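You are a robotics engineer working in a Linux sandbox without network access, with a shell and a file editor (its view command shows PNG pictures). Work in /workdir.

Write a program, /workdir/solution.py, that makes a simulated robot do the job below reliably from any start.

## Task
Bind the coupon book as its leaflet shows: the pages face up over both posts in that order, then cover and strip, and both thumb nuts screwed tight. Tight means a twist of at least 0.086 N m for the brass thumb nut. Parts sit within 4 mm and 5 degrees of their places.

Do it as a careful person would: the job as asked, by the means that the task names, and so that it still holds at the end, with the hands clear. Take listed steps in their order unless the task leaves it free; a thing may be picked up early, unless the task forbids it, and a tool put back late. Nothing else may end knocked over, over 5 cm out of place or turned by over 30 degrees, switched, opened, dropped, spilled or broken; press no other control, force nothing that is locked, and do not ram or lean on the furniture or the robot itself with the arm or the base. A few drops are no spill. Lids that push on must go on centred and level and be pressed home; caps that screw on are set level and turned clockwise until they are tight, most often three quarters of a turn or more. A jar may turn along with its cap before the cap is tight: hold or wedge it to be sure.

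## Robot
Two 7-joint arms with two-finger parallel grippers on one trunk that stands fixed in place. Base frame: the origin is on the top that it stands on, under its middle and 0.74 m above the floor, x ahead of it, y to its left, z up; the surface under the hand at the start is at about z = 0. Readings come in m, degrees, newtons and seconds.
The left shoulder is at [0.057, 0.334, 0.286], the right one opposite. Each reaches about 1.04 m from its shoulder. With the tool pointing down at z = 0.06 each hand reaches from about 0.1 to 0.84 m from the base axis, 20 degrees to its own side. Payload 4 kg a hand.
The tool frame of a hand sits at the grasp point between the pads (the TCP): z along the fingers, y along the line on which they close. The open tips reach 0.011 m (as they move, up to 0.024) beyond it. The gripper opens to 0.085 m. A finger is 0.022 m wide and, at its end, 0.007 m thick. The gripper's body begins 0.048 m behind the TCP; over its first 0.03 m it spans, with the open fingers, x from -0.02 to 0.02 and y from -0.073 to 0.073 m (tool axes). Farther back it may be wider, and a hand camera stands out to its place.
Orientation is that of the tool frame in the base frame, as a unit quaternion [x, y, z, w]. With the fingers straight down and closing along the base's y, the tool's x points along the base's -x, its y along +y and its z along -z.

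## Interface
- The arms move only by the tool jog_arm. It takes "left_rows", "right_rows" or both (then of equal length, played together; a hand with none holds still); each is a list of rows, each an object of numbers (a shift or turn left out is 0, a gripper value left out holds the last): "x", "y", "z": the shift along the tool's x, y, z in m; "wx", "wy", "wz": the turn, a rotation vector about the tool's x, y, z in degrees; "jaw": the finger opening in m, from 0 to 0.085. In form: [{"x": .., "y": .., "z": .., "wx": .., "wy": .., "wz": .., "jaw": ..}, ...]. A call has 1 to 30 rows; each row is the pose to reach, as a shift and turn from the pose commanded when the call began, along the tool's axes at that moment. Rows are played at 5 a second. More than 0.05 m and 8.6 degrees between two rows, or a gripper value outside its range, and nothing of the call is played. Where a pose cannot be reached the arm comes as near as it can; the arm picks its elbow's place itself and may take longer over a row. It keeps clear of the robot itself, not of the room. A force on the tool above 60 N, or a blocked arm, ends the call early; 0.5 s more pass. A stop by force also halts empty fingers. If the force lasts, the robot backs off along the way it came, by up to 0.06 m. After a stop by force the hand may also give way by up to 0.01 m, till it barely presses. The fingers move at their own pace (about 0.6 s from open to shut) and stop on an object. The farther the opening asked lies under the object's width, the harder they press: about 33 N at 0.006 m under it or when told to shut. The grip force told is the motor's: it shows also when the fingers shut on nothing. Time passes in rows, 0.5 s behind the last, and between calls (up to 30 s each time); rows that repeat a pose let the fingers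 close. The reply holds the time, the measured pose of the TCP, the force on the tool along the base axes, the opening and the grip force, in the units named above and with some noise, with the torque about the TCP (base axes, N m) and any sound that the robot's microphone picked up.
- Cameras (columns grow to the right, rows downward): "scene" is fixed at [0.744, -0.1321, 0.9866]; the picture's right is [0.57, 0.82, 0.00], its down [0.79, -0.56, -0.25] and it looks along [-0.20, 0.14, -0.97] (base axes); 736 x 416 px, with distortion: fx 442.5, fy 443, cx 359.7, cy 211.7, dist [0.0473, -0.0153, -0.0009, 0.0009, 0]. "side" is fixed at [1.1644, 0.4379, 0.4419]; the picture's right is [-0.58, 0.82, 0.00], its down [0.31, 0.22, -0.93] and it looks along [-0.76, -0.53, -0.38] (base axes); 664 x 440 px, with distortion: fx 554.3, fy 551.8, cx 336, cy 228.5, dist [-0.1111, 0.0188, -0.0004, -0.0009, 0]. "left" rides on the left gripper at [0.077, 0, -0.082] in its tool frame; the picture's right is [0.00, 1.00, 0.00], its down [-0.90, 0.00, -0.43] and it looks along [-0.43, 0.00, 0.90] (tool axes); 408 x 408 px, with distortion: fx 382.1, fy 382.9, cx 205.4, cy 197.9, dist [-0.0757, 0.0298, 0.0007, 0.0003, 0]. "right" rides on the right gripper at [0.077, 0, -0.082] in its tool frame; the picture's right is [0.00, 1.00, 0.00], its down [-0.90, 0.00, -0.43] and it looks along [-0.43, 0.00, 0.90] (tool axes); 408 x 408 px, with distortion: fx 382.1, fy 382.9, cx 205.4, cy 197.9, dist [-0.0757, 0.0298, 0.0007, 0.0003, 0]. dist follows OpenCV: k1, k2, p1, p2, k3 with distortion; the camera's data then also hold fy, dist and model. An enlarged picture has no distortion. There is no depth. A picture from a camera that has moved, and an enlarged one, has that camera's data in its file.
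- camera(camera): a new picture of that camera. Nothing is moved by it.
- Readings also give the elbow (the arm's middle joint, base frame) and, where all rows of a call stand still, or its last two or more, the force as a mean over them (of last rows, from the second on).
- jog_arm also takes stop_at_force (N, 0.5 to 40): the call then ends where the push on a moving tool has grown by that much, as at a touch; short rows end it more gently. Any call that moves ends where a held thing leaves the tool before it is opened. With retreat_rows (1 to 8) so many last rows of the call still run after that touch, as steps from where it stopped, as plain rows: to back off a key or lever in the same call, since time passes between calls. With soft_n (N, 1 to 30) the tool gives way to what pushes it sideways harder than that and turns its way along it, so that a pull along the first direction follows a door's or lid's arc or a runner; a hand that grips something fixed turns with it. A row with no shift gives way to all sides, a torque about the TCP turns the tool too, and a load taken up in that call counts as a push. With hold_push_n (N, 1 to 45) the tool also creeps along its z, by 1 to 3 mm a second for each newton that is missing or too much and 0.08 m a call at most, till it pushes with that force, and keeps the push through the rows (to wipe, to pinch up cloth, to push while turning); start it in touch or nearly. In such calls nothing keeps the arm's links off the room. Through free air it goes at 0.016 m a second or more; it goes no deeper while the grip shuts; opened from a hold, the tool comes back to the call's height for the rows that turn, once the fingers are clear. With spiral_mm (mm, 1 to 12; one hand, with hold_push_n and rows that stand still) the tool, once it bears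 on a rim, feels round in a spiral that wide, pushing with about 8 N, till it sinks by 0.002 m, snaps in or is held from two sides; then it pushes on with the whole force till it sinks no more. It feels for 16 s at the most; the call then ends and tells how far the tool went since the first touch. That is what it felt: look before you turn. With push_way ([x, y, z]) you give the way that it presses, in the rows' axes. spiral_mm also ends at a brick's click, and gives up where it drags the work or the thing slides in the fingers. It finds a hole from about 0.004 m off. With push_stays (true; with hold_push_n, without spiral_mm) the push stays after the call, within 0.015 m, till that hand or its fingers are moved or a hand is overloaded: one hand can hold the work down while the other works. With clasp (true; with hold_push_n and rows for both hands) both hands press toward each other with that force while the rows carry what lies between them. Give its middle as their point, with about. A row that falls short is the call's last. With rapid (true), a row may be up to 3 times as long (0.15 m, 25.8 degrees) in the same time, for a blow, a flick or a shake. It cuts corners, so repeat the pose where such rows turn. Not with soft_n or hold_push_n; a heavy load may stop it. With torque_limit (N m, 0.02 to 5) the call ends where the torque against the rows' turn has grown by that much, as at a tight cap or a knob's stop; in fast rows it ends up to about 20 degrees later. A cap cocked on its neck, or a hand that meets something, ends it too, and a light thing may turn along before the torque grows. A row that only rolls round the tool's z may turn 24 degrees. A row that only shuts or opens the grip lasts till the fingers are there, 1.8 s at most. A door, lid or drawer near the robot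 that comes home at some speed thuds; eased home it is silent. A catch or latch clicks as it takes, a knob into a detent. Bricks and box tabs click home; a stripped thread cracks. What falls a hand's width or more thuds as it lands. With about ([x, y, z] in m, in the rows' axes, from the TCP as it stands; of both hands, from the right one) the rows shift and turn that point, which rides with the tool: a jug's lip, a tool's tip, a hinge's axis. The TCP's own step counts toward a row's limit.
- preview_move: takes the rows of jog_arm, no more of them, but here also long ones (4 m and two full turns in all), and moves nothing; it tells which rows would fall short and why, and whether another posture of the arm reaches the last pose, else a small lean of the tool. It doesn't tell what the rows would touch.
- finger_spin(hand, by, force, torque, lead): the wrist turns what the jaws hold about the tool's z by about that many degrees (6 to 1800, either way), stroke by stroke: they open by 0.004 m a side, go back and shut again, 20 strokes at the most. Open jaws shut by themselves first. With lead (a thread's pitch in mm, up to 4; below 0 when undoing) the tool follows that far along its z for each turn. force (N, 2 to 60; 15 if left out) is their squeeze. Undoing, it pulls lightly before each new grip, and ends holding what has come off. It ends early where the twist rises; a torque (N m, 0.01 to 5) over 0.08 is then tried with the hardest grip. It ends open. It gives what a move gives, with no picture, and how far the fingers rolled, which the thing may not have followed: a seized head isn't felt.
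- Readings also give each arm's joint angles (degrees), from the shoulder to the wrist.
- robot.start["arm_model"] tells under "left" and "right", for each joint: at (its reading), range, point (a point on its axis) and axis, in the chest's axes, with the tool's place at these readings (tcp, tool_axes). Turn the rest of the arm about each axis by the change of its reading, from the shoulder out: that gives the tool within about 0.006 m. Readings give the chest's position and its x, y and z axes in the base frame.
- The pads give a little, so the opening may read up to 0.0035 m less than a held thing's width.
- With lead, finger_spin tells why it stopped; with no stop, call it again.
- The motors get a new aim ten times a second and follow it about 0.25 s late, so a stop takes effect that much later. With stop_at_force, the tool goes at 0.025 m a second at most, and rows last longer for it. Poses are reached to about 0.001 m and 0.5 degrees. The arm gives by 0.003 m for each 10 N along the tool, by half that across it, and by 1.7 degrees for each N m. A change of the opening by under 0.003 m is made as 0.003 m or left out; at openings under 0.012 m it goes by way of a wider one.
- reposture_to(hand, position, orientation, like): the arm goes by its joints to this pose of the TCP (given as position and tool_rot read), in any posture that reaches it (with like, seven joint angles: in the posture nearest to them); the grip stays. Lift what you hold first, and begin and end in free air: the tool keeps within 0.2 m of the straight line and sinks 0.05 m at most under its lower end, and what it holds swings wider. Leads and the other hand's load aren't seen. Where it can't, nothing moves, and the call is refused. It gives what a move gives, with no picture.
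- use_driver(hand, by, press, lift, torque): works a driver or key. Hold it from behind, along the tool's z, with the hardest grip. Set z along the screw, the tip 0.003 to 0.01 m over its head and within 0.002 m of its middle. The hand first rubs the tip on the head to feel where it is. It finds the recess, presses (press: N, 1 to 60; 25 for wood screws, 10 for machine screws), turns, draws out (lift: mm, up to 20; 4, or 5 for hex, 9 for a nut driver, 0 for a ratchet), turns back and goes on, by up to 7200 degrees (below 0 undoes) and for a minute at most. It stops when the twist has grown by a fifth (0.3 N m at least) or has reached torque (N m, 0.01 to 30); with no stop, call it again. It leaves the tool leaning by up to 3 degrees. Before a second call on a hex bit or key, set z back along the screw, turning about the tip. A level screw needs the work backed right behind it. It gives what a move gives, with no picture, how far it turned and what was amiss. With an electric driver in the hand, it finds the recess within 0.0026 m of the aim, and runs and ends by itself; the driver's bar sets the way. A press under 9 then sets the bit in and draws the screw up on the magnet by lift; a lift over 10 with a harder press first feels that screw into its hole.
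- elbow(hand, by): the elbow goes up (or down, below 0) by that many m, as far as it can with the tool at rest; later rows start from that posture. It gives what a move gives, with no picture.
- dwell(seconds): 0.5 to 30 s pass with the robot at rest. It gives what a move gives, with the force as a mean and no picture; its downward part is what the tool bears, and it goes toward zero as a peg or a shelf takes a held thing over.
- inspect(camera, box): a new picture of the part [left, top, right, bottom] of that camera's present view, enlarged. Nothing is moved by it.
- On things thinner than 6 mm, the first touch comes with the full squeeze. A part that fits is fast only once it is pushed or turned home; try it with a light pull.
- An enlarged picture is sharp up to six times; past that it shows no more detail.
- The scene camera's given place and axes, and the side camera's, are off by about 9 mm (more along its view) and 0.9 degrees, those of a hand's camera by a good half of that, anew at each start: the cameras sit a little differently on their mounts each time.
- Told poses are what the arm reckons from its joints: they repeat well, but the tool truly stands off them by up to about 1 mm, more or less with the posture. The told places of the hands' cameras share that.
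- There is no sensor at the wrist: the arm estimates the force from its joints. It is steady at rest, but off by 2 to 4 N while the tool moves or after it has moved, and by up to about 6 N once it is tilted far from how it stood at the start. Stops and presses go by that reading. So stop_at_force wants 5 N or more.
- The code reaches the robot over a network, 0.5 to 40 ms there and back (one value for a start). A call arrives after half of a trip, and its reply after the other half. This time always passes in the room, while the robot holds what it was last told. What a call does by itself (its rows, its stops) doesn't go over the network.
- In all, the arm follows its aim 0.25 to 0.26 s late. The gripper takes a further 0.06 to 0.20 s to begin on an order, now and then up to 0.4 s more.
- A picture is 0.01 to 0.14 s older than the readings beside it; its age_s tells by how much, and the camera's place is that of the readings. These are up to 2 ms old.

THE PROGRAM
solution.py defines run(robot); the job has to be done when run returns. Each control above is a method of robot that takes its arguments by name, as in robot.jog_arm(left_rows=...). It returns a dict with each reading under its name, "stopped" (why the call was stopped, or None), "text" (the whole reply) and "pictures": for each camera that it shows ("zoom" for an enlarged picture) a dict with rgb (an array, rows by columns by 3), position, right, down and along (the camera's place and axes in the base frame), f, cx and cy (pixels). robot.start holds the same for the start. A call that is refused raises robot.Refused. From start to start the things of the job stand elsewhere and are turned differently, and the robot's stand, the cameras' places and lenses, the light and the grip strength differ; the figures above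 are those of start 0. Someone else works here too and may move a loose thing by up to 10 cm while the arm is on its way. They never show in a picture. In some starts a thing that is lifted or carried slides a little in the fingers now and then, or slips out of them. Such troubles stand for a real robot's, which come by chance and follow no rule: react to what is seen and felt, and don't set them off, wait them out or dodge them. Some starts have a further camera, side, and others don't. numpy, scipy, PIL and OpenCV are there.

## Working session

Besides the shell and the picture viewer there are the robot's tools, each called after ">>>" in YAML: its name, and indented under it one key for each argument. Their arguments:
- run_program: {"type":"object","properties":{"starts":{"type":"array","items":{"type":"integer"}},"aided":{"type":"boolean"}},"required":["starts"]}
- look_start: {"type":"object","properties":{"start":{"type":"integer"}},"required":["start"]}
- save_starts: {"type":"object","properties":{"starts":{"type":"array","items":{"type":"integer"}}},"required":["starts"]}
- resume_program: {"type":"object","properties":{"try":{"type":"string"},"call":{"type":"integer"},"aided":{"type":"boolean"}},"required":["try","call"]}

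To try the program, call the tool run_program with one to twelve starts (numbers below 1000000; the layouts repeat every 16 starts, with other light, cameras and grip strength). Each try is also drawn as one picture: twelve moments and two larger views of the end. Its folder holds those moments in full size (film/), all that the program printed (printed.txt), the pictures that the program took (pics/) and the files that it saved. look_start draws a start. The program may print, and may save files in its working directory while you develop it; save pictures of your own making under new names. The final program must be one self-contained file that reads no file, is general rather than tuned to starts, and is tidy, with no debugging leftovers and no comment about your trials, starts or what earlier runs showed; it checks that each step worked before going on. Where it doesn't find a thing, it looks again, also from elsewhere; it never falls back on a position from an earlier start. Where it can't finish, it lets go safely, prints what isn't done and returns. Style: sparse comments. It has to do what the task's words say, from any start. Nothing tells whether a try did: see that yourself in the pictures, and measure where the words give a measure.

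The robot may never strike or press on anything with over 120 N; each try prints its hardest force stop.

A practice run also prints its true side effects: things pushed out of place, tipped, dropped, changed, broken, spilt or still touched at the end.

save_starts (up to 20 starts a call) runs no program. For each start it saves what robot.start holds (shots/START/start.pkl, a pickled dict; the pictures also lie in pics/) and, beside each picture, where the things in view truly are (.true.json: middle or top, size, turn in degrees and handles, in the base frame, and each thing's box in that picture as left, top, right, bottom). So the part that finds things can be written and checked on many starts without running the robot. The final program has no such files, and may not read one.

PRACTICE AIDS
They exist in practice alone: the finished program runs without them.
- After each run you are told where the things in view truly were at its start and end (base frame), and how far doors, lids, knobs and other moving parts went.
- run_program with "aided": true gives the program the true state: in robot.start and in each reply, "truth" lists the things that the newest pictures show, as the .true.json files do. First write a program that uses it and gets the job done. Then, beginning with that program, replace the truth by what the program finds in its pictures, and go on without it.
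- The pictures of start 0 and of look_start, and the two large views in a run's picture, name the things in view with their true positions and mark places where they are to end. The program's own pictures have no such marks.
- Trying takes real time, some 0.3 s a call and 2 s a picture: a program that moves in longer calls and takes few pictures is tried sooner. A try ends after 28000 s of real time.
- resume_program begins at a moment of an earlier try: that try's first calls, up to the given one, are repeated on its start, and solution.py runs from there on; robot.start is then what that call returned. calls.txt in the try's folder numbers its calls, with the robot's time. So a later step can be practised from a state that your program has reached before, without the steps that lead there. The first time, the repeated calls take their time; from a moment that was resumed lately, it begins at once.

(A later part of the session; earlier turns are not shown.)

>>> run_program:
  starts: [710001,720003,730009,740011,750013,760015,770000,780002,790004,810006,820008,830014]

```text
start 710001: the program ran to its end; ended at 1078 s after 441 calls; force stops 0; side effects: none; picture: runs/038_start710001/film.png
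truly, at the start (base frame, m): purple coupon page middle [0.504, 0.167, 0.019], turned 43.0 degrees; blue coupon page middle [0.379, -0.195, 0.019], turned 48.0 degrees; teal coupon page middle [0.69, 0.116, 0.019], turned 47.0 degrees; green coupon page middle [0.328, -0.01, 0.019], turned 42.0 degrees; yellow coupon page middle [0.622, 0.049, 0.019], turned 42.0 degrees; orange coupon page middle [0.261, -0.077, 0.019], turned 47.0 degrees; red coupon page middle [0.572, 0.235, 0.019], turned 48.0 degrees; cream heart cover middle [0.443, -0.125, 0.02], turned 47.0 degrees; walnut binding strip middle [0.512, -0.059, 0.013], turned -113.0 degrees; brass thumb nut middle [0.583, -0.002, 0.015], turned 11.0 degrees; brass thumb nut middle [0.576, -0.088, 0.015], turned 144.0 degrees; coupon book leaflet middle [0.233, 0.245, 0.133], turned 45.0 degrees; coupon book back middle [0.453, 0.042, 0.027], turned 45.0 degrees; coupon book board middle [0.474, 0.021, 0.009], turned 45.0 degrees
truly, at the end (base frame, m): purple coupon page middle [0.455, 0.04, 0.013], turned 45.0 degrees; blue coupon page middle [0.455, 0.04, 0.015], turned 45.0 degrees; teal coupon page middle [0.455, 0.04, 0.017], turned 45.0 degrees; green coupon page middle [0.455, 0.04, 0.019], turned 45.0 degrees; yellow coupon page middle [0.455, 0.04, 0.021], turned 45.0 degrees; orange coupon page middle [0.455, 0.04, 0.023], turned 46.0 degrees; red coupon page middle [0.455, 0.04, 0.025], turned 45.0 degrees; cream heart cover middle [0.452, 0.042, 0.027], turned 45.0 degrees; walnut binding strip middle [0.41, 0.085, 0.033], turned -135.0 degrees; brass thumb nut middle [0.397, 0.071, 0.043], turned -94.0 degrees; brass thumb nut middle [0.423, 0.098, 0.043], turned 43.0 degrees; coupon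 book leaflet middle [0.233, 0.245, 0.133], turned 45.0 degrees

start 720003: the program ran to its end; ended at 987 s after 417 calls; force stops 0; side effects: none; picture: runs/038_start720003/film.png
truly, at the start (base frame, m): purple coupon page middle [0.389, 0.225, 0.019], turned 88.0 degrees; blue coupon page middle [0.555, -0.12, 0.019], turned 93.0 degrees; teal coupon page middle [0.556, 0.32, 0.019], turned 92.0 degrees; green coupon page middle [0.388, -0.025, 0.019], turned 87.0 degrees; yellow coupon page middle [0.556, 0.225, 0.019], turned 87.0 degrees; orange coupon page middle [0.388, -0.12, 0.019], turned 92.0 degrees; red coupon page middle [0.389, 0.32, 0.019], turned 93.0 degrees; cream heart cover middle [0.552, -0.025, 0.02], turned 92.0 degrees; walnut binding strip middle [0.583, 0.083, 0.013], turned 164.0 degrees; brass thumb nut middle [0.623, 0.035, 0.015], turned 10.0 degrees; brass thumb nut middle [0.557, 0.165, 0.015], turned 35.0 degrees; coupon book leaflet middle [0.174, 0.023, 0.133], turned 96.0 degrees; coupon book back middle [0.44, 0.1, 0.027], turned 90.0 degrees; coupon book board middle [0.47, 0.1, 0.009], turned 90.0 degrees
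truly, at the end (base frame, m): purple coupon page middle [0.444, 0.1, 0.013], turned 90.0 degrees; blue coupon page middle [0.444, 0.1, 0.015], turned 90.0 degrees; teal coupon page middle [0.444, 0.099, 0.017], turned 90.0 degrees; green coupon page middle [0.444, 0.099, 0.019], turned 90.0 degrees; yellow coupon page middle [0.444, 0.1, 0.021], turned 90.0 degrees; orange coupon page middle [0.444, 0.1, 0.023], turned 90.0 degrees; red coupon page middle [0.444, 0.099, 0.025], turned 90.0 degrees; cream heart cover middle [0.441, 0.099, 0.027], turned 90.0 degrees; walnut binding strip middle [0.381, 0.099, 0.033], turned -90.0 degrees; brass thumb nut middle [0.381, 0.119, 0.043], turned 43.0 degrees; brass thumb nut middle [0.381, 0.081, 0.043], turned 49.0 degrees

start 730009: the program ran to its end; ended at 1007 s after 426 calls; force stops 0; side effects: none; picture: runs/038_start730009/film.png
truly, at the start (base frame, m): purple coupon page middle [0.388, 0.225, 0.019], turned 88.0 degrees; blue coupon page middle [0.555, -0.12, 0.019], turned 93.0 degrees; teal coupon page middle [0.555, 0.32, 0.019], turned 92.0 degrees; green coupon page middle [0.388, -0.025, 0.019], turned 87.0 degrees; yellow coupon page middle [0.555, 0.225, 0.019], turned 87.0 degrees; orange coupon page middle [0.388, -0.12, 0.019], turned 92.0 degrees; red coupon page middle [0.388, 0.32, 0.019], turned 93.0 degrees; cream heart cover middle [0.552, -0.025, 0.02], turned 92.0 degrees; walnut binding strip middle [0.56, 0.159, 0.013], turned -25.0 degrees; brass thumb nut middle [0.573, 0.108, 0.015], turned 1.0 degrees; brass thumb nut middle [0.532, 0.054, 0.015], turned -99.0 degrees; coupon book back middle [0.44, 0.1, 0.027], turned 90.0 degrees; coupon book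 leaflet middle [0.156, 0.03, 0.133], turned 90.0 degrees; coupon book board middle [0.47, 0.1, 0.009], turned 90.0 degrees
truly, at the end (base frame, m): purple coupon page middle [0.444, 0.1, 0.013], turned 90.0 degrees; blue coupon page middle [0.444, 0.101, 0.015], turned 91.0 degrees; teal coupon page middle [0.444, 0.099, 0.017], turned 90.0 degrees; green coupon page middle [0.444, 0.099, 0.019], turned 90.0 degrees; yellow coupon page middle [0.444, 0.099, 0.021], turned 90.0 degrees; orange coupon page middle [0.444, 0.1, 0.023], turned 90.0 degrees; red coupon page middle [0.444, 0.099, 0.025], turned 90.0 degrees; cream heart cover middle [0.44, 0.099, 0.027], turned 90.0 degrees; walnut binding strip middle [0.38, 0.099, 0.033], turned 90.0 degrees; brass thumb nut middle [0.38, 0.08, 0.043], turned 29.0 degrees; brass thumb nut middle [0.38, 0.118, 0.043], turned -74.0 degrees

start 740011: the program ran to its end; ended at 1019 s after 418 calls; force stops 0; side effects: none; picture: runs/038_start740011/film.png
truly, at the start (base frame, m): purple coupon page middle [0.292, 0.045, 0.019], turned 133.0 degrees; blue coupon page middle [0.654, -0.081, 0.019], turned 138.0 degrees; teal coupon page middle [0.343, 0.23, 0.019], turned 137.0 degrees; green coupon page middle [0.469, -0.132, 0.019], turned 132.0 degrees; yellow coupon page middle [0.411, 0.163, 0.019], turned 132.0 degrees; orange coupon page middle [0.536, -0.199, 0.019], turned 137.0 degrees; red coupon page middle [0.225, 0.112, 0.019], turned 138.0 degrees; cream heart cover middle [0.585, -0.016, 0.02], turned 137.0 degrees; walnut binding strip middle [0.549, 0.117, 0.013], turned -10.0 degrees; brass thumb nut middle [0.526, 0.037, 0.015], turned -109.0 degrees; brass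 thumb nut middle [0.495, 0.052, 0.015], turned -96.0 degrees; coupon book back middle [0.417, -0.007, 0.027], turned 135.0 degrees; coupon book board middle [0.438, 0.014, 0.009], turned 135.0 degrees; coupon book leaflet middle [0.23, -0.192, 0.133], turned 139.0 degrees
truly, at the end (base frame, m): purple coupon page middle [0.419, -0.005, 0.013], turned 135.0 degrees; blue coupon page middle [0.419, -0.005, 0.015], turned 135.0 degrees; teal coupon page middle [0.419, -0.005, 0.017], turned 135.0 degrees; green coupon page middle [0.419, -0.006, 0.019], turned 135.0 degrees; yellow coupon page middle [0.419, -0.005, 0.021], turned 135.0 degrees; orange coupon page middle [0.42, -0.006, 0.023], turned 135.0 degrees; red coupon page middle [0.42, -0.006, 0.025], turned 135.0 degrees; cream heart cover middle [0.417, -0.008, 0.027], turned 135.0 degrees; walnut binding strip middle [0.375, -0.051, 0.033], turned 135.0 degrees; brass thumb nut middle [0.361, -0.037, 0.043], turned -43.0 degrees; brass thumb nut middle [0.388, -0.063, 0.043], turned 64.0 degrees; coupon book leaflet middle [0.23, -0.192, 0.133], turned 139.0 degrees

start 750013: the program ran to its end; ended at 1006 s after 413 calls; force stops 0; side effects: none; picture: runs/038_start750013/film.png
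truly, at the start (base frame, m): purple coupon page middle [0.504, 0.167, 0.019], turned 43.0 degrees; blue coupon page middle [0.379, -0.195, 0.019], turned 48.0 degrees; teal coupon page middle [0.69, 0.116, 0.019], turned 47.0 degrees; green coupon page middle [0.328, -0.01, 0.019], turned 42.0 degrees; yellow coupon page middle [0.622, 0.049, 0.019], turned 42.0 degrees; orange coupon page middle [0.261, -0.077, 0.019], turned 47.0 degrees; red coupon page middle [0.572, 0.235, 0.019], turned 48.0 degrees; cream heart cover middle [0.443, -0.125, 0.02], turned 47.0 degrees; walnut binding strip middle [0.515, -0.065, 0.013], turned -123.0 degrees; brass thumb nut middle [0.294, -0.231, 0.015], turned 116.0 degrees; brass thumb nut middle [0.578, -0.081, 0.015], turned 41.0 degrees; coupon book leaflet middle [0.275, 0.237, 0.133], turned 40.0 degrees; coupon book board middle [0.474, 0.021, 0.009], turned 45.0 degrees; coupon book back middle [0.453, 0.042, 0.027], turned 45.0 degrees
truly, at the end (base frame, m): purple coupon page middle [0.455, 0.04, 0.013], turned 45.0 degrees; blue coupon page middle [0.455, 0.04, 0.015], turned 45.0 degrees; teal coupon page middle [0.455, 0.04, 0.017], turned 45.0 degrees; green coupon page middle [0.455, 0.04, 0.019], turned 45.0 degrees; yellow coupon page middle [0.456, 0.04, 0.021], turned 45.0 degrees; orange coupon page middle [0.455, 0.04, 0.023], turned 45.0 degrees; red coupon page middle [0.455, 0.04, 0.025], turned 45.0 degrees; cream heart cover middle [0.453, 0.042, 0.027], turned 45.0 degrees; walnut binding strip middle [0.41, 0.085, 0.033], turned -135.0 degrees; brass thumb nut middle [0.397, 0.072, 0.043], turned 8.0 degrees; brass thumb nut middle [0.424, 0.099, 0.043], turned -72.0 degrees; coupon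 book leaflet middle [0.275, 0.237, 0.133], turned 40.0 degrees

start 760015: the program ran to its end; ended at 1107 s after 468 calls; force stops 0; side effects: none; picture: runs/038_start760015/film.png
truly, at the start (base frame, m): purple coupon page middle [0.389, 0.225, 0.019], turned 88.0 degrees; blue coupon page middle [0.555, -0.12, 0.019], turned 93.0 degrees; teal coupon page middle [0.556, 0.32, 0.019], turned 92.0 degrees; green coupon page middle [0.388, -0.025, 0.019], turned 87.0 degrees; yellow coupon page middle [0.556, 0.225, 0.019], turned 87.0 degrees; orange coupon page middle [0.388, -0.12, 0.019], turned 92.0 degrees; red coupon page middle [0.389, 0.32, 0.019], turned 93.0 degrees; cream heart cover middle [0.552, -0.025, 0.02], turned 92.0 degrees; walnut binding strip middle [0.657, 0.073, 0.008], turned -85.0 degrees; brass thumb nut middle [0.656, -0.011, 0.007], turned 86.0 degrees; brass thumb nut middle [0.57, 0.168, 0.015], turned -98.0 degrees; coupon book leaflet middle [0.178, 0.017, 0.133], turned 94.0 degrees; coupon book back middle [0.44, 0.1, 0.027], turned 90.0 degrees; coupon book board middle [0.47, 0.1, 0.009], turned 90.0 degrees
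truly, at the end (base frame, m): purple coupon page middle [0.444, 0.1, 0.013], turned 90.0 degrees; blue coupon page middle [0.444, 0.1, 0.015], turned 90.0 degrees; teal coupon page middle [0.444, 0.1, 0.017], turned 90.0 degrees; green coupon page middle [0.444, 0.1, 0.019], turned 90.0 degrees; yellow coupon page middle [0.444, 0.1, 0.021], turned 90.0 degrees; orange coupon page middle [0.444, 0.1, 0.023], turned 90.0 degrees; red coupon page middle [0.444, 0.1, 0.025], turned 90.0 degrees; cream heart cover middle [0.44, 0.1, 0.027], turned 90.0 degrees; walnut binding strip middle [0.38, 0.1, 0.033], turned -90.0 degrees; brass thumb nut middle [0.381, 0.081, 0.043], turned 180.0 degrees; brass thumb nut middle [0.381, 0.119, 0.043], turned -85.0 degrees

start 770000: the program ran to its end; ended at 1086 s after 443 calls; force stops 0; side effects: none; picture: runs/038_start770000/film.png
truly, at the start (base frame, m): purple coupon page middle [0.504, 0.167, 0.019], turned 43.0 degrees; blue coupon page middle [0.379, -0.195, 0.019], turned 48.0 degrees; teal coupon page middle [0.69, 0.116, 0.019], turned 47.0 degrees; green coupon page middle [0.328, -0.01, 0.019], turned 42.0 degrees; yellow coupon page middle [0.622, 0.049, 0.019], turned 42.0 degrees; orange coupon page middle [0.261, -0.077, 0.019], turned 47.0 degrees; red coupon page middle [0.572, 0.235, 0.019], turned 48.0 degrees; cream heart cover middle [0.443, -0.125, 0.02], turned 47.0 degrees; walnut binding strip middle [0.553, -0.109, 0.013], turned -66.0 degrees; brass thumb nut middle [0.488, -0.071, 0.015], turned 95.0 degrees; brass thumb nut middle [0.533, -0.013, 0.015], turned -31.0 degrees; coupon book board middle [0.474, 0.021, 0.009], turned 45.0 degrees; coupon book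 back middle [0.453, 0.042, 0.027], turned 45.0 degrees; coupon book leaflet middle [0.284, 0.242, 0.133], turned 47.0 degrees
truly, at the end (base frame, m): purple coupon page middle [0.455, 0.039, 0.013], turned 45.0 degrees; blue coupon page middle [0.455, 0.039, 0.015], turned 45.0 degrees; teal coupon page middle [0.455, 0.039, 0.017], turned 45.0 degrees; green coupon page middle [0.455, 0.04, 0.019], turned 45.0 degrees; yellow coupon page middle [0.455, 0.039, 0.021], turned 45.0 degrees; orange coupon page middle [0.455, 0.039, 0.023], turned 45.0 degrees; red coupon page middle [0.455, 0.039, 0.025], turned 45.0 degrees; cream heart cover middle [0.453, 0.042, 0.027], turned 45.0 degrees; walnut binding strip middle [0.41, 0.084, 0.033], turned -135.0 degrees; brass thumb nut middle [0.397, 0.071, 0.043], turned -7.0 degrees; brass thumb nut middle [0.424, 0.098, 0.043], turned -121.0 degrees; coupon book leaflet middle [0.284, 0.242, 0.133], turned 47.0 degrees; old order card middle [-0.025, 0.548, 0.161], turned 48.0 degrees

start 780002: the program ran to its end; ended at 1024 s after 446 calls; force stops 0; side effects: none; picture: runs/038_start780002/film.png
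truly, at the start (base frame, m): purple coupon page middle [0.389, 0.225, 0.019], turned 88.0 degrees; blue coupon page middle [0.555, -0.12, 0.019], turned 93.0 degrees; teal coupon page middle [0.556, 0.32, 0.019], turned 92.0 degrees; green coupon page middle [0.388, -0.025, 0.019], turned 87.0 degrees; yellow coupon page middle [0.556, 0.225, 0.019], turned 87.0 degrees; orange coupon page middle [0.388, -0.12, 0.019], turned 92.0 degrees; red coupon page middle [0.389, 0.32, 0.019], turned 93.0 degrees; cream heart cover middle [0.552, -0.025, 0.02], turned 92.0 degrees; walnut binding strip middle [0.628, 0.089, 0.013], turned 73.0 degrees; brass thumb nut middle [0.543, 0.127, 0.015], turned -4.0 degrees; brass thumb nut middle [0.564, 0.41, 0.015], turned 165.0 degrees; coupon book leaflet middle [0.176, 0.037, 0.133], turned 95.0 degrees; coupon book back middle [0.44, 0.1, 0.027], turned 90.0 degrees; coupon book board middle [0.47, 0.1, 0.009], turned 90.0 degrees
truly, at the end (base frame, m): purple coupon page middle [0.444, 0.101, 0.013], turned 90.0 degrees; blue coupon page middle [0.444, 0.1, 0.015], turned 90.0 degrees; teal coupon page middle [0.444, 0.099, 0.017], turned 90.0 degrees; green coupon page middle [0.444, 0.099, 0.019], turned 90.0 degrees; yellow coupon page middle [0.444, 0.1, 0.021], turned 90.0 degrees; orange coupon page middle [0.444, 0.1, 0.023], turned 90.0 degrees; red coupon page middle [0.443, 0.099, 0.025], turned 89.0 degrees; cream heart cover middle [0.44, 0.099, 0.027], turned 89.0 degrees; walnut binding strip middle [0.38, 0.1, 0.033], turned 89.0 degrees; brass thumb nut middle [0.38, 0.081, 0.043], turned 8.0 degrees; brass thumb nut middle [0.38, 0.119, 0.043], turned 151.0 degrees

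start 790004: the program ran to its end; ended at 1264 s after 563 calls; force stops 0; side effects: none; picture: runs/038_start790004/film.png
truly, at the start (base frame, m): purple coupon page middle [0.328, 0.01, 0.019], turned 133.0 degrees; blue coupon page middle [0.69, -0.116, 0.019], turned 138.0 degrees; teal coupon page middle [0.379, 0.195, 0.019], turned 137.0 degrees; green coupon page middle [0.505, -0.167, 0.019], turned 132.0 degrees; yellow coupon page middle [0.446, 0.128, 0.019], turned 132.0 degrees; orange coupon page middle [0.572, -0.234, 0.019], turned 137.0 degrees; red coupon page middle [0.26, 0.077, 0.019], turned 138.0 degrees; cream heart cover middle [0.62, -0.051, 0.02], turned 137.0 degrees; walnut binding strip middle [0.566, 0.033, 0.013], turned 59.0 degrees; brass thumb nut middle [0.553, 0.099, 0.015], turned -169.0 degrees; brass thumb nut middle [0.695, 0.011, 0.006], turned 146.0 degrees; coupon book back middle [0.453, -0.042, 0.027], turned 135.0 degrees; coupon book board middle [0.474, -0.021, 0.009], turned 135.0 degrees; coupon book leaflet middle [0.241, -0.183, 0.133], turned 135.0 degrees
truly, at the end (base frame, m): purple coupon page middle [0.455, -0.04, 0.013], turned 135.0 degrees; blue coupon page middle [0.455, -0.04, 0.015], turned 135.0 degrees; teal coupon page middle [0.455, -0.04, 0.017], turned 136.0 degrees; green coupon page middle [0.455, -0.04, 0.019], turned 135.0 degrees; yellow coupon page middle [0.454, -0.039, 0.021], turned 136.0 degrees; orange coupon page middle [0.455, -0.04, 0.023], turned 136.0 degrees; red coupon page middle [0.455, -0.039, 0.025], turned 136.0 degrees; cream heart cover middle [0.452, -0.042, 0.027], turned 135.0 degrees; walnut binding strip middle [0.41, -0.085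, 0.033], turned 135.0 degrees; brass thumb nut middle [0.424, -0.099, 0.043], turned -100.0 degrees; brass thumb nut middle [0.397, -0.072, 0.043], turned 178.0 degrees; coupon book leaflet middle [0.241, -0.183, 0.133], turned 135.0 degrees

start 810006: the program ran to its end; ended at 1050 s after 439 calls; force stops 0; side effects: none; picture: runs/038_start810006/film.png
truly, at the start (base frame, m): purple coupon page middle [0.504, 0.167, 0.019], turned 43.0 degrees; blue coupon page middle [0.379, -0.195, 0.019], turned 48.0 degrees; teal coupon page middle [0.69, 0.116, 0.019], turned 47.0 degrees; green coupon page middle [0.328, -0.01, 0.019], turned 42.0 degrees; yellow coupon page middle [0.622, 0.049, 0.019], turned 42.0 degrees; orange coupon page middle [0.261, -0.077, 0.019], turned 47.0 degrees; red coupon page middle [0.572, 0.235, 0.019], turned 48.0 degrees; cream heart cover middle [0.443, -0.125, 0.02], turned 47.0 degrees; walnut binding strip middle [0.511, -0.05, 0.013], turned -121.0 degrees; brass thumb nut middle [0.581, 0.0, 0.015], turned -134.0 degrees; brass thumb nut middle [0.547, -0.132, 0.015], turned -14.0 degrees; coupon book leaflet middle [0.238, 0.19, 0.133], turned 44.0 degrees; coupon book board middle [0.474, 0.021, 0.009], turned 45.0 degrees; coupon book back middle [0.453, 0.042, 0.027], turned 45.0 degrees
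truly, at the end (base frame, m): purple coupon page middle [0.455, 0.04, 0.013], turned 45.0 degrees; blue coupon page middle [0.455, 0.04, 0.015], turned 45.0 degrees; teal coupon page middle [0.456, 0.04, 0.017], turned 45.0 degrees; green coupon page middle [0.455, 0.04, 0.019], turned 45.0 degrees; yellow coupon page middle [0.456, 0.04, 0.021], turned 46.0 degrees; orange coupon page middle [0.455, 0.039, 0.023], turned 45.0 degrees; red coupon page middle [0.455, 0.04, 0.025], turned 45.0 degrees; cream heart cover middle [0.452, 0.042, 0.027], turned 44.0 degrees; walnut binding strip middle [0.41, 0.085, 0.033], turned 45.0 degrees; brass thumb nut middle [0.397, 0.071, 0.043], turned 114.0 degrees; brass thumb nut middle [0.424, 0.098, 0.043], turned -114.0 degrees; coupon book leaflet middle [0.238, 0.19, 0.133], turned 44.0 degrees

start 820008: the program ran to its end; ended at 1033 s after 438 calls; force stops 0; side effects: none; picture: runs/038_start820008/film.png
truly, at the start (base frame, m): purple coupon page middle [0.389, 0.225, 0.019], turned 88.0 degrees; blue coupon page middle [0.555, -0.12, 0.019], turned 93.0 degrees; teal coupon page middle [0.556, 0.32, 0.019], turned 92.0 degrees; green coupon page middle [0.388, -0.025, 0.019], turned 87.0 degrees; yellow coupon page middle [0.556, 0.225, 0.019], turned 87.0 degrees; orange coupon page middle [0.388, -0.12, 0.019], turned 92.0 degrees; red coupon page middle [0.389, 0.32, 0.019], turned 93.0 degrees; cream heart cover middle [0.552, -0.025, 0.02], turned 92.0 degrees; walnut binding strip middle [0.59, 0.046, 0.013], turned -41.0 degrees; brass thumb nut middle [0.529, 0.052, 0.015], turned 95.0 degrees; brass thumb nut middle [0.653, 0.213, 0.006], turned 167.0 degrees;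 coupon book leaflet middle [0.17, 0.034, 0.133], turned 89.0 degrees; coupon book back middle [0.44, 0.1, 0.027], turned 90.0 degrees; coupon book board middle [0.47, 0.1, 0.009], turned 90.0 degrees
truly, at the end (base frame, m): purple coupon page middle [0.444, 0.102, 0.013], turned 90.0 degrees; blue coupon page middle [0.444, 0.101, 0.015], turned 90.0 degrees; teal coupon page middle [0.444, 0.101, 0.017], turned 90.0 degrees; green coupon page middle [0.444, 0.101, 0.019], turned 90.0 degrees; yellow coupon page middle [0.444, 0.101, 0.021], turned 90.0 degrees; orange coupon page middle [0.444, 0.101, 0.023], turned 90.0 degrees; red coupon page middle [0.444, 0.101, 0.025], turned 90.0 degrees; cream heart cover middle [0.44, 0.101, 0.027], turned 90.0 degrees; walnut binding strip middle [0.38, 0.101, 0.033], turned 89.0 degrees; brass thumb nut middle [0.38, 0.12, 0.043], turned 124.0 degrees; brass thumb nut middle [0.38, 0.082, 0.043], turned 143.0 degrees

start 830014: the program ran to its end; ended at 1061 s after 429 calls; force stops 0; side effects: none; picture: runs/038_start830014/film.png
truly, at the start (base frame, m): purple coupon page middle [0.504, 0.167, 0.019], turned 43.0 degrees; blue coupon page middle [0.379, -0.195, 0.019], turned 48.0 degrees; teal coupon page middle [0.69, 0.116, 0.019], turned 47.0 degrees; green coupon page middle [0.328, -0.01, 0.019], turned 42.0 degrees; yellow coupon page middle [0.622, 0.049, 0.019], turned 42.0 degrees; orange coupon page middle [0.261, -0.077, 0.019], turned 47.0 degrees; red coupon page middle [0.572, 0.235, 0.019], turned 48.0 degrees; cream heart cover middle [0.443, -0.125, 0.02], turned 47.0 degrees; walnut binding strip middle [0.503, -0.081, 0.013], turned -140.0 degrees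; brass thumb nut middle [0.634, -0.054, 0.015], turned -11.0 degrees; brass thumb nut middle [0.576, -0.078, 0.015], turned 130.0 degrees; coupon book leaflet middle [0.256, 0.222, 0.133], turned 48.0 degrees; coupon book board middle [0.474, 0.021, 0.009], turned 45.0 degrees; coupon book back middle [0.453, 0.042, 0.027], turned 45.0 degrees
truly, at the end (base frame, m): purple coupon page middle [0.456, 0.04, 0.013], turned 45.0 degrees; blue coupon page middle [0.455, 0.04, 0.015], turned 46.0 degrees; teal coupon page middle [0.455, 0.04, 0.017], turned 45.0 degrees; green coupon page middle [0.455, 0.04, 0.019], turned 46.0 degrees; yellow coupon page middle [0.456, 0.04, 0.021], turned 45.0 degrees; orange coupon page middle [0.455, 0.04, 0.023], turned 45.0 degrees; red coupon page middle [0.455, 0.04, 0.025], turned 45.0 degrees; cream heart cover middle [0.453, 0.043, 0.027], turned 45.0 degrees; walnut binding strip middle [0.41, 0.085, 0.033], turned 45.0 degrees; brass thumb nut middle [0.424, 0.098, 0.043], turned -117.0 degrees; brass thumb nut middle [0.397, 0.071, 0.043], turned 23.0 degrees; coupon book leaflet middle [0.256, 0.222, 0.133], turned 48.0 degrees; old order card middle [-0.025, 0.548, 0.161], turned 48.0 degrees
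```

```bash
cd /workdir; ls runs/038_start790004 runs/038_start790004/film; for d in runs/038_*; do echo "$d printed: $(wc -c < $d/printed.txt) $(head -c 300 $d/printed.txt)"; done; head -5 runs/038_start790004/calls.txt | cut -c1-400; grep finger_spin runs/038_start790004/calls.txt | cut -c1-400
```

```text
runs/038_start790004:
calls.txt
film
film.png
pics
printed.txt
solution.py

runs/038_start790004/film:
00_0s.png
01_59s.png
02_100s.png
03_144s.png
04_203s.png
05_287s.png
06_361s.png
07_502s.png
08_693s.png
09_899s.png
10_1099s.png
11_1264s.png
runs/038_start710001 printed: 0 
runs/038_start720003 printed: 0 
runs/038_start730009 printed: 0 
runs/038_start740011 printed: 0 
runs/038_start750013 printed: 0 
runs/038_start760015 printed: 0 
runs/038_start770000 printed: 0 
runs/038_start780002 printed: 0 
runs/038_start790004 printed: 0 
runs/038_start810006 printed: 0 
runs/038_start820008 printed: 0 
runs/038_start830014 printed: 0 
1 2.2 s jog_arm
2 16.8 s reposture_to
3 17.5 s jog_arm
4 19.8 s jog_arm
5 32.4 s reposture_to
478 845.0 s finger_spin
483 898.8 s finger_spin
488 952.5 s finger_spin
493 969.2 s finger_spin
497 983.3 s finger_spin
538 1099.3 s finger_spin
543 1153.2 s finger_spin
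548 1214.4 s finger_spin
553 1231.3 s finger_spin
560 1255.2 s finger_spin
```

View /workdir/runs/038_start790004/film.png

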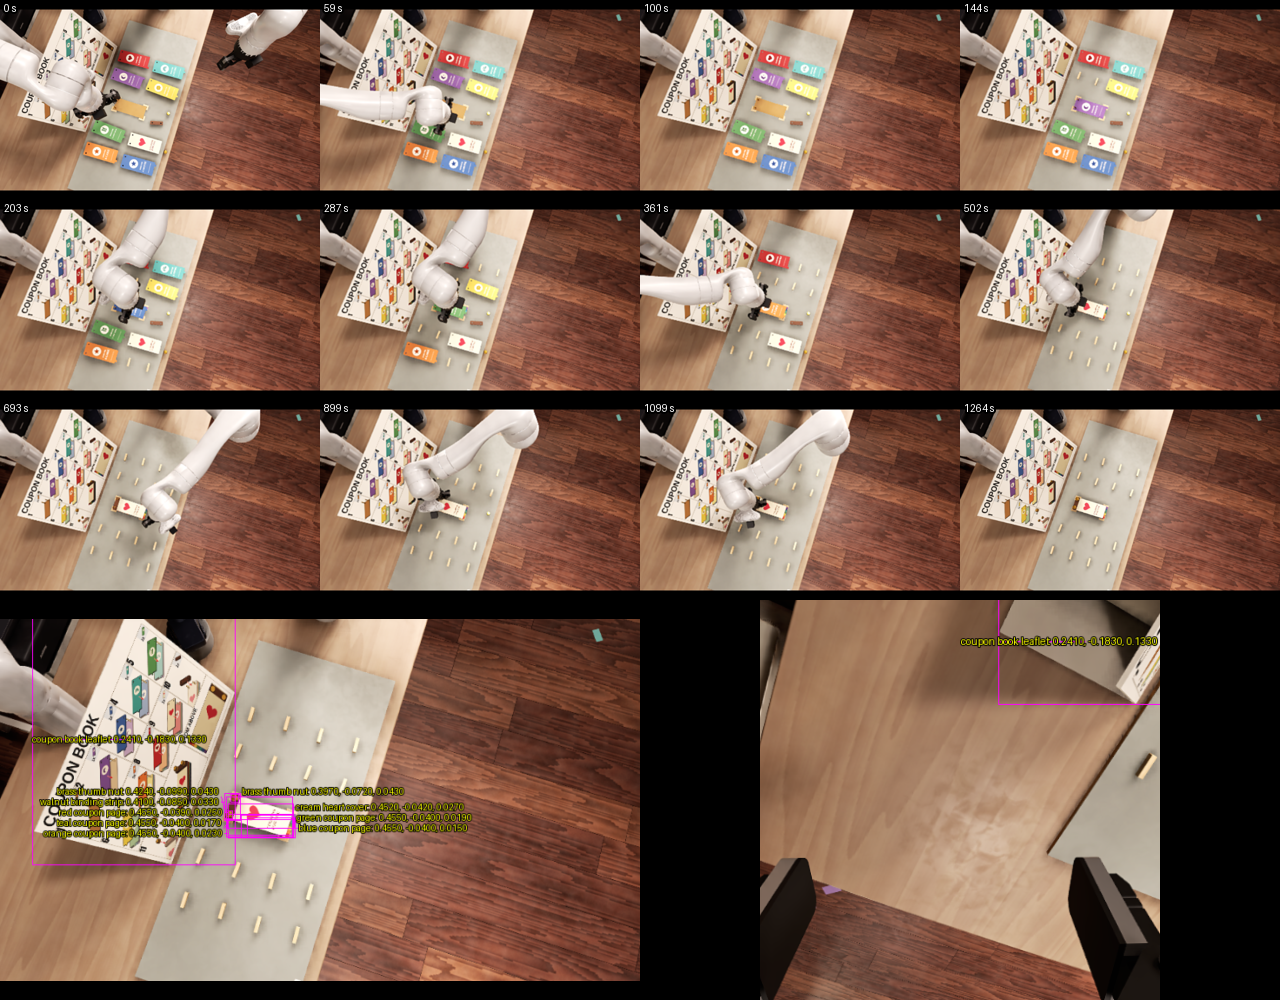

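```bash
cd /workdir; for d in runs/038_*; do echo "$d $(ls $d/pics/*.png | wc -l) spins $(grep -c finger_spin $d/calls.txt) last: $(ls $d/pics/*.png | tail -1)"; done; cat dev/tile.py; python3 dev/tile.py /tmp/ends.png 4 380 $(for d in runs/038_*; do ls $d/pics/*.png | tail -1; done)
```

```text
runs/038_start710001 102 spins 11 last: runs/038_start710001/pics/483_zoom.png
runs/038_start720003 95 spins 10 last: runs/038_start720003/pics/458_zoom.png
runs/038_start730009 96 spins 11 last: runs/038_start730009/pics/469_zoom.png
runs/038_start740011 94 spins 10 last: runs/038_start740011/pics/461_zoom.png
runs/038_start750013 94 spins 9 last: runs/038_start750013/pics/453_zoom.png
runs/038_start760015 103 spins 10 last: runs/038_start760015/pics/511_zoom.png
runs/038_start770000 102 spins 11 last: runs/038_start770000/pics/485_zoom.png
runs/038_start780002 107 spins 9 last: runs/038_start780002/pics/488_zoom.png
runs/038_start790004 125 spins 10 last: runs/038_start790004/pics/611_zoom.png
runs/038_start810006 100 spins 11 last: runs/038_start810006/pics/481_zoom.png
runs/038_start820008 99 spins 10 last: runs/038_start820008/pics/481_zoom.png
runs/038_start830014 97 spins 10 last: runs/038_start830014/pics/471_zoom.png
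import sys,cv2,numpy as np
out=sys.argv[1]; cols=int(sys.argv[2]); size=int(sys.argv[3]); ims=[]
for f in sys.argv[4:]:
    im=cv2.imread(f); s=size/max(im.shape[:2]); im=cv2.resize(im,None,fx=s,fy=s,interpolation=cv2.INTER_AREA if s<1 else cv2.INTER_CUBIC)
    cv2.putText(im,f.split('/')[-1][:-4],(4,16),0,0.5,(0,255,0),1); ims.append(im)
H=max(i.shape[0] for i in ims); W=max(i.shape[1] for i in ims)
T=np.zeros((H*((len(ims)+cols-1)//cols),W*cols,3),np.uint8)
for k,i in enumerate(ims): T[k//cols*H:k//cols*H+i.shape[0],k%cols*W:k%cols*W+i.shape[1]]=i
cv2.imwrite(out,T)
```

View /tmp/ends.png

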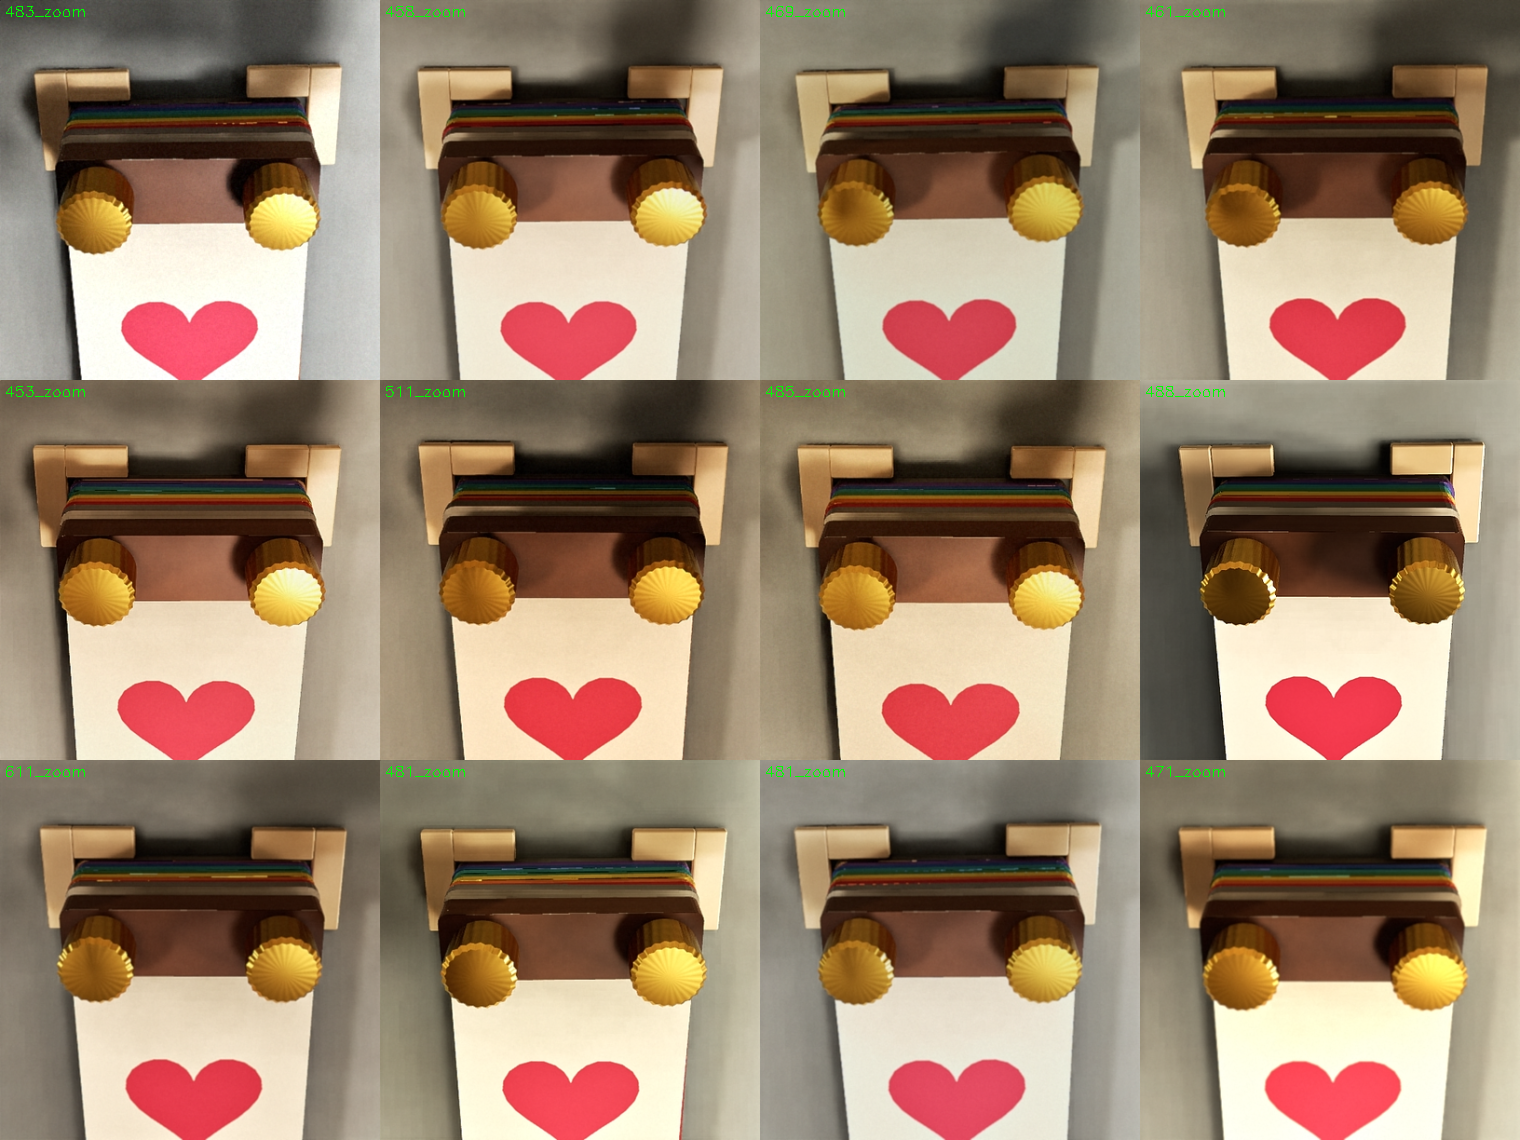

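```bash
cd /workdir; for s in 710001 720003 730009 740011 750013 760015 770000 780002 790004 810006 820008 830014; do python3 dev/tile.py /tmp/seq_$s.png 14 130 $(ls runs/038_start$s/pics/*.png | tail -n +14); done; ls runs/038_start790004/pics | head -30 | tr '\n' ' '
```

```text
000_left.json 000_left.png 000_right.json 000_right.png 000_scene.json 000_scene.png 000_side.json 000_side.png 009_zoom.json 009_zoom.png 014_zoom.json 014_zoom.png 018_zoom.json 018_zoom.png 022_zoom.json 022_zoom.png 026_zoom.json 026_zoom.png 029_zoom.json 029_zoom.png 037_zoom.json 037_zoom.png 041_zoom.json 041_zoom.png 045_zoom.json 045_zoom.png 048_zoom.json 048_zoom.png 052_zoom.json 052_zoom.png 
```

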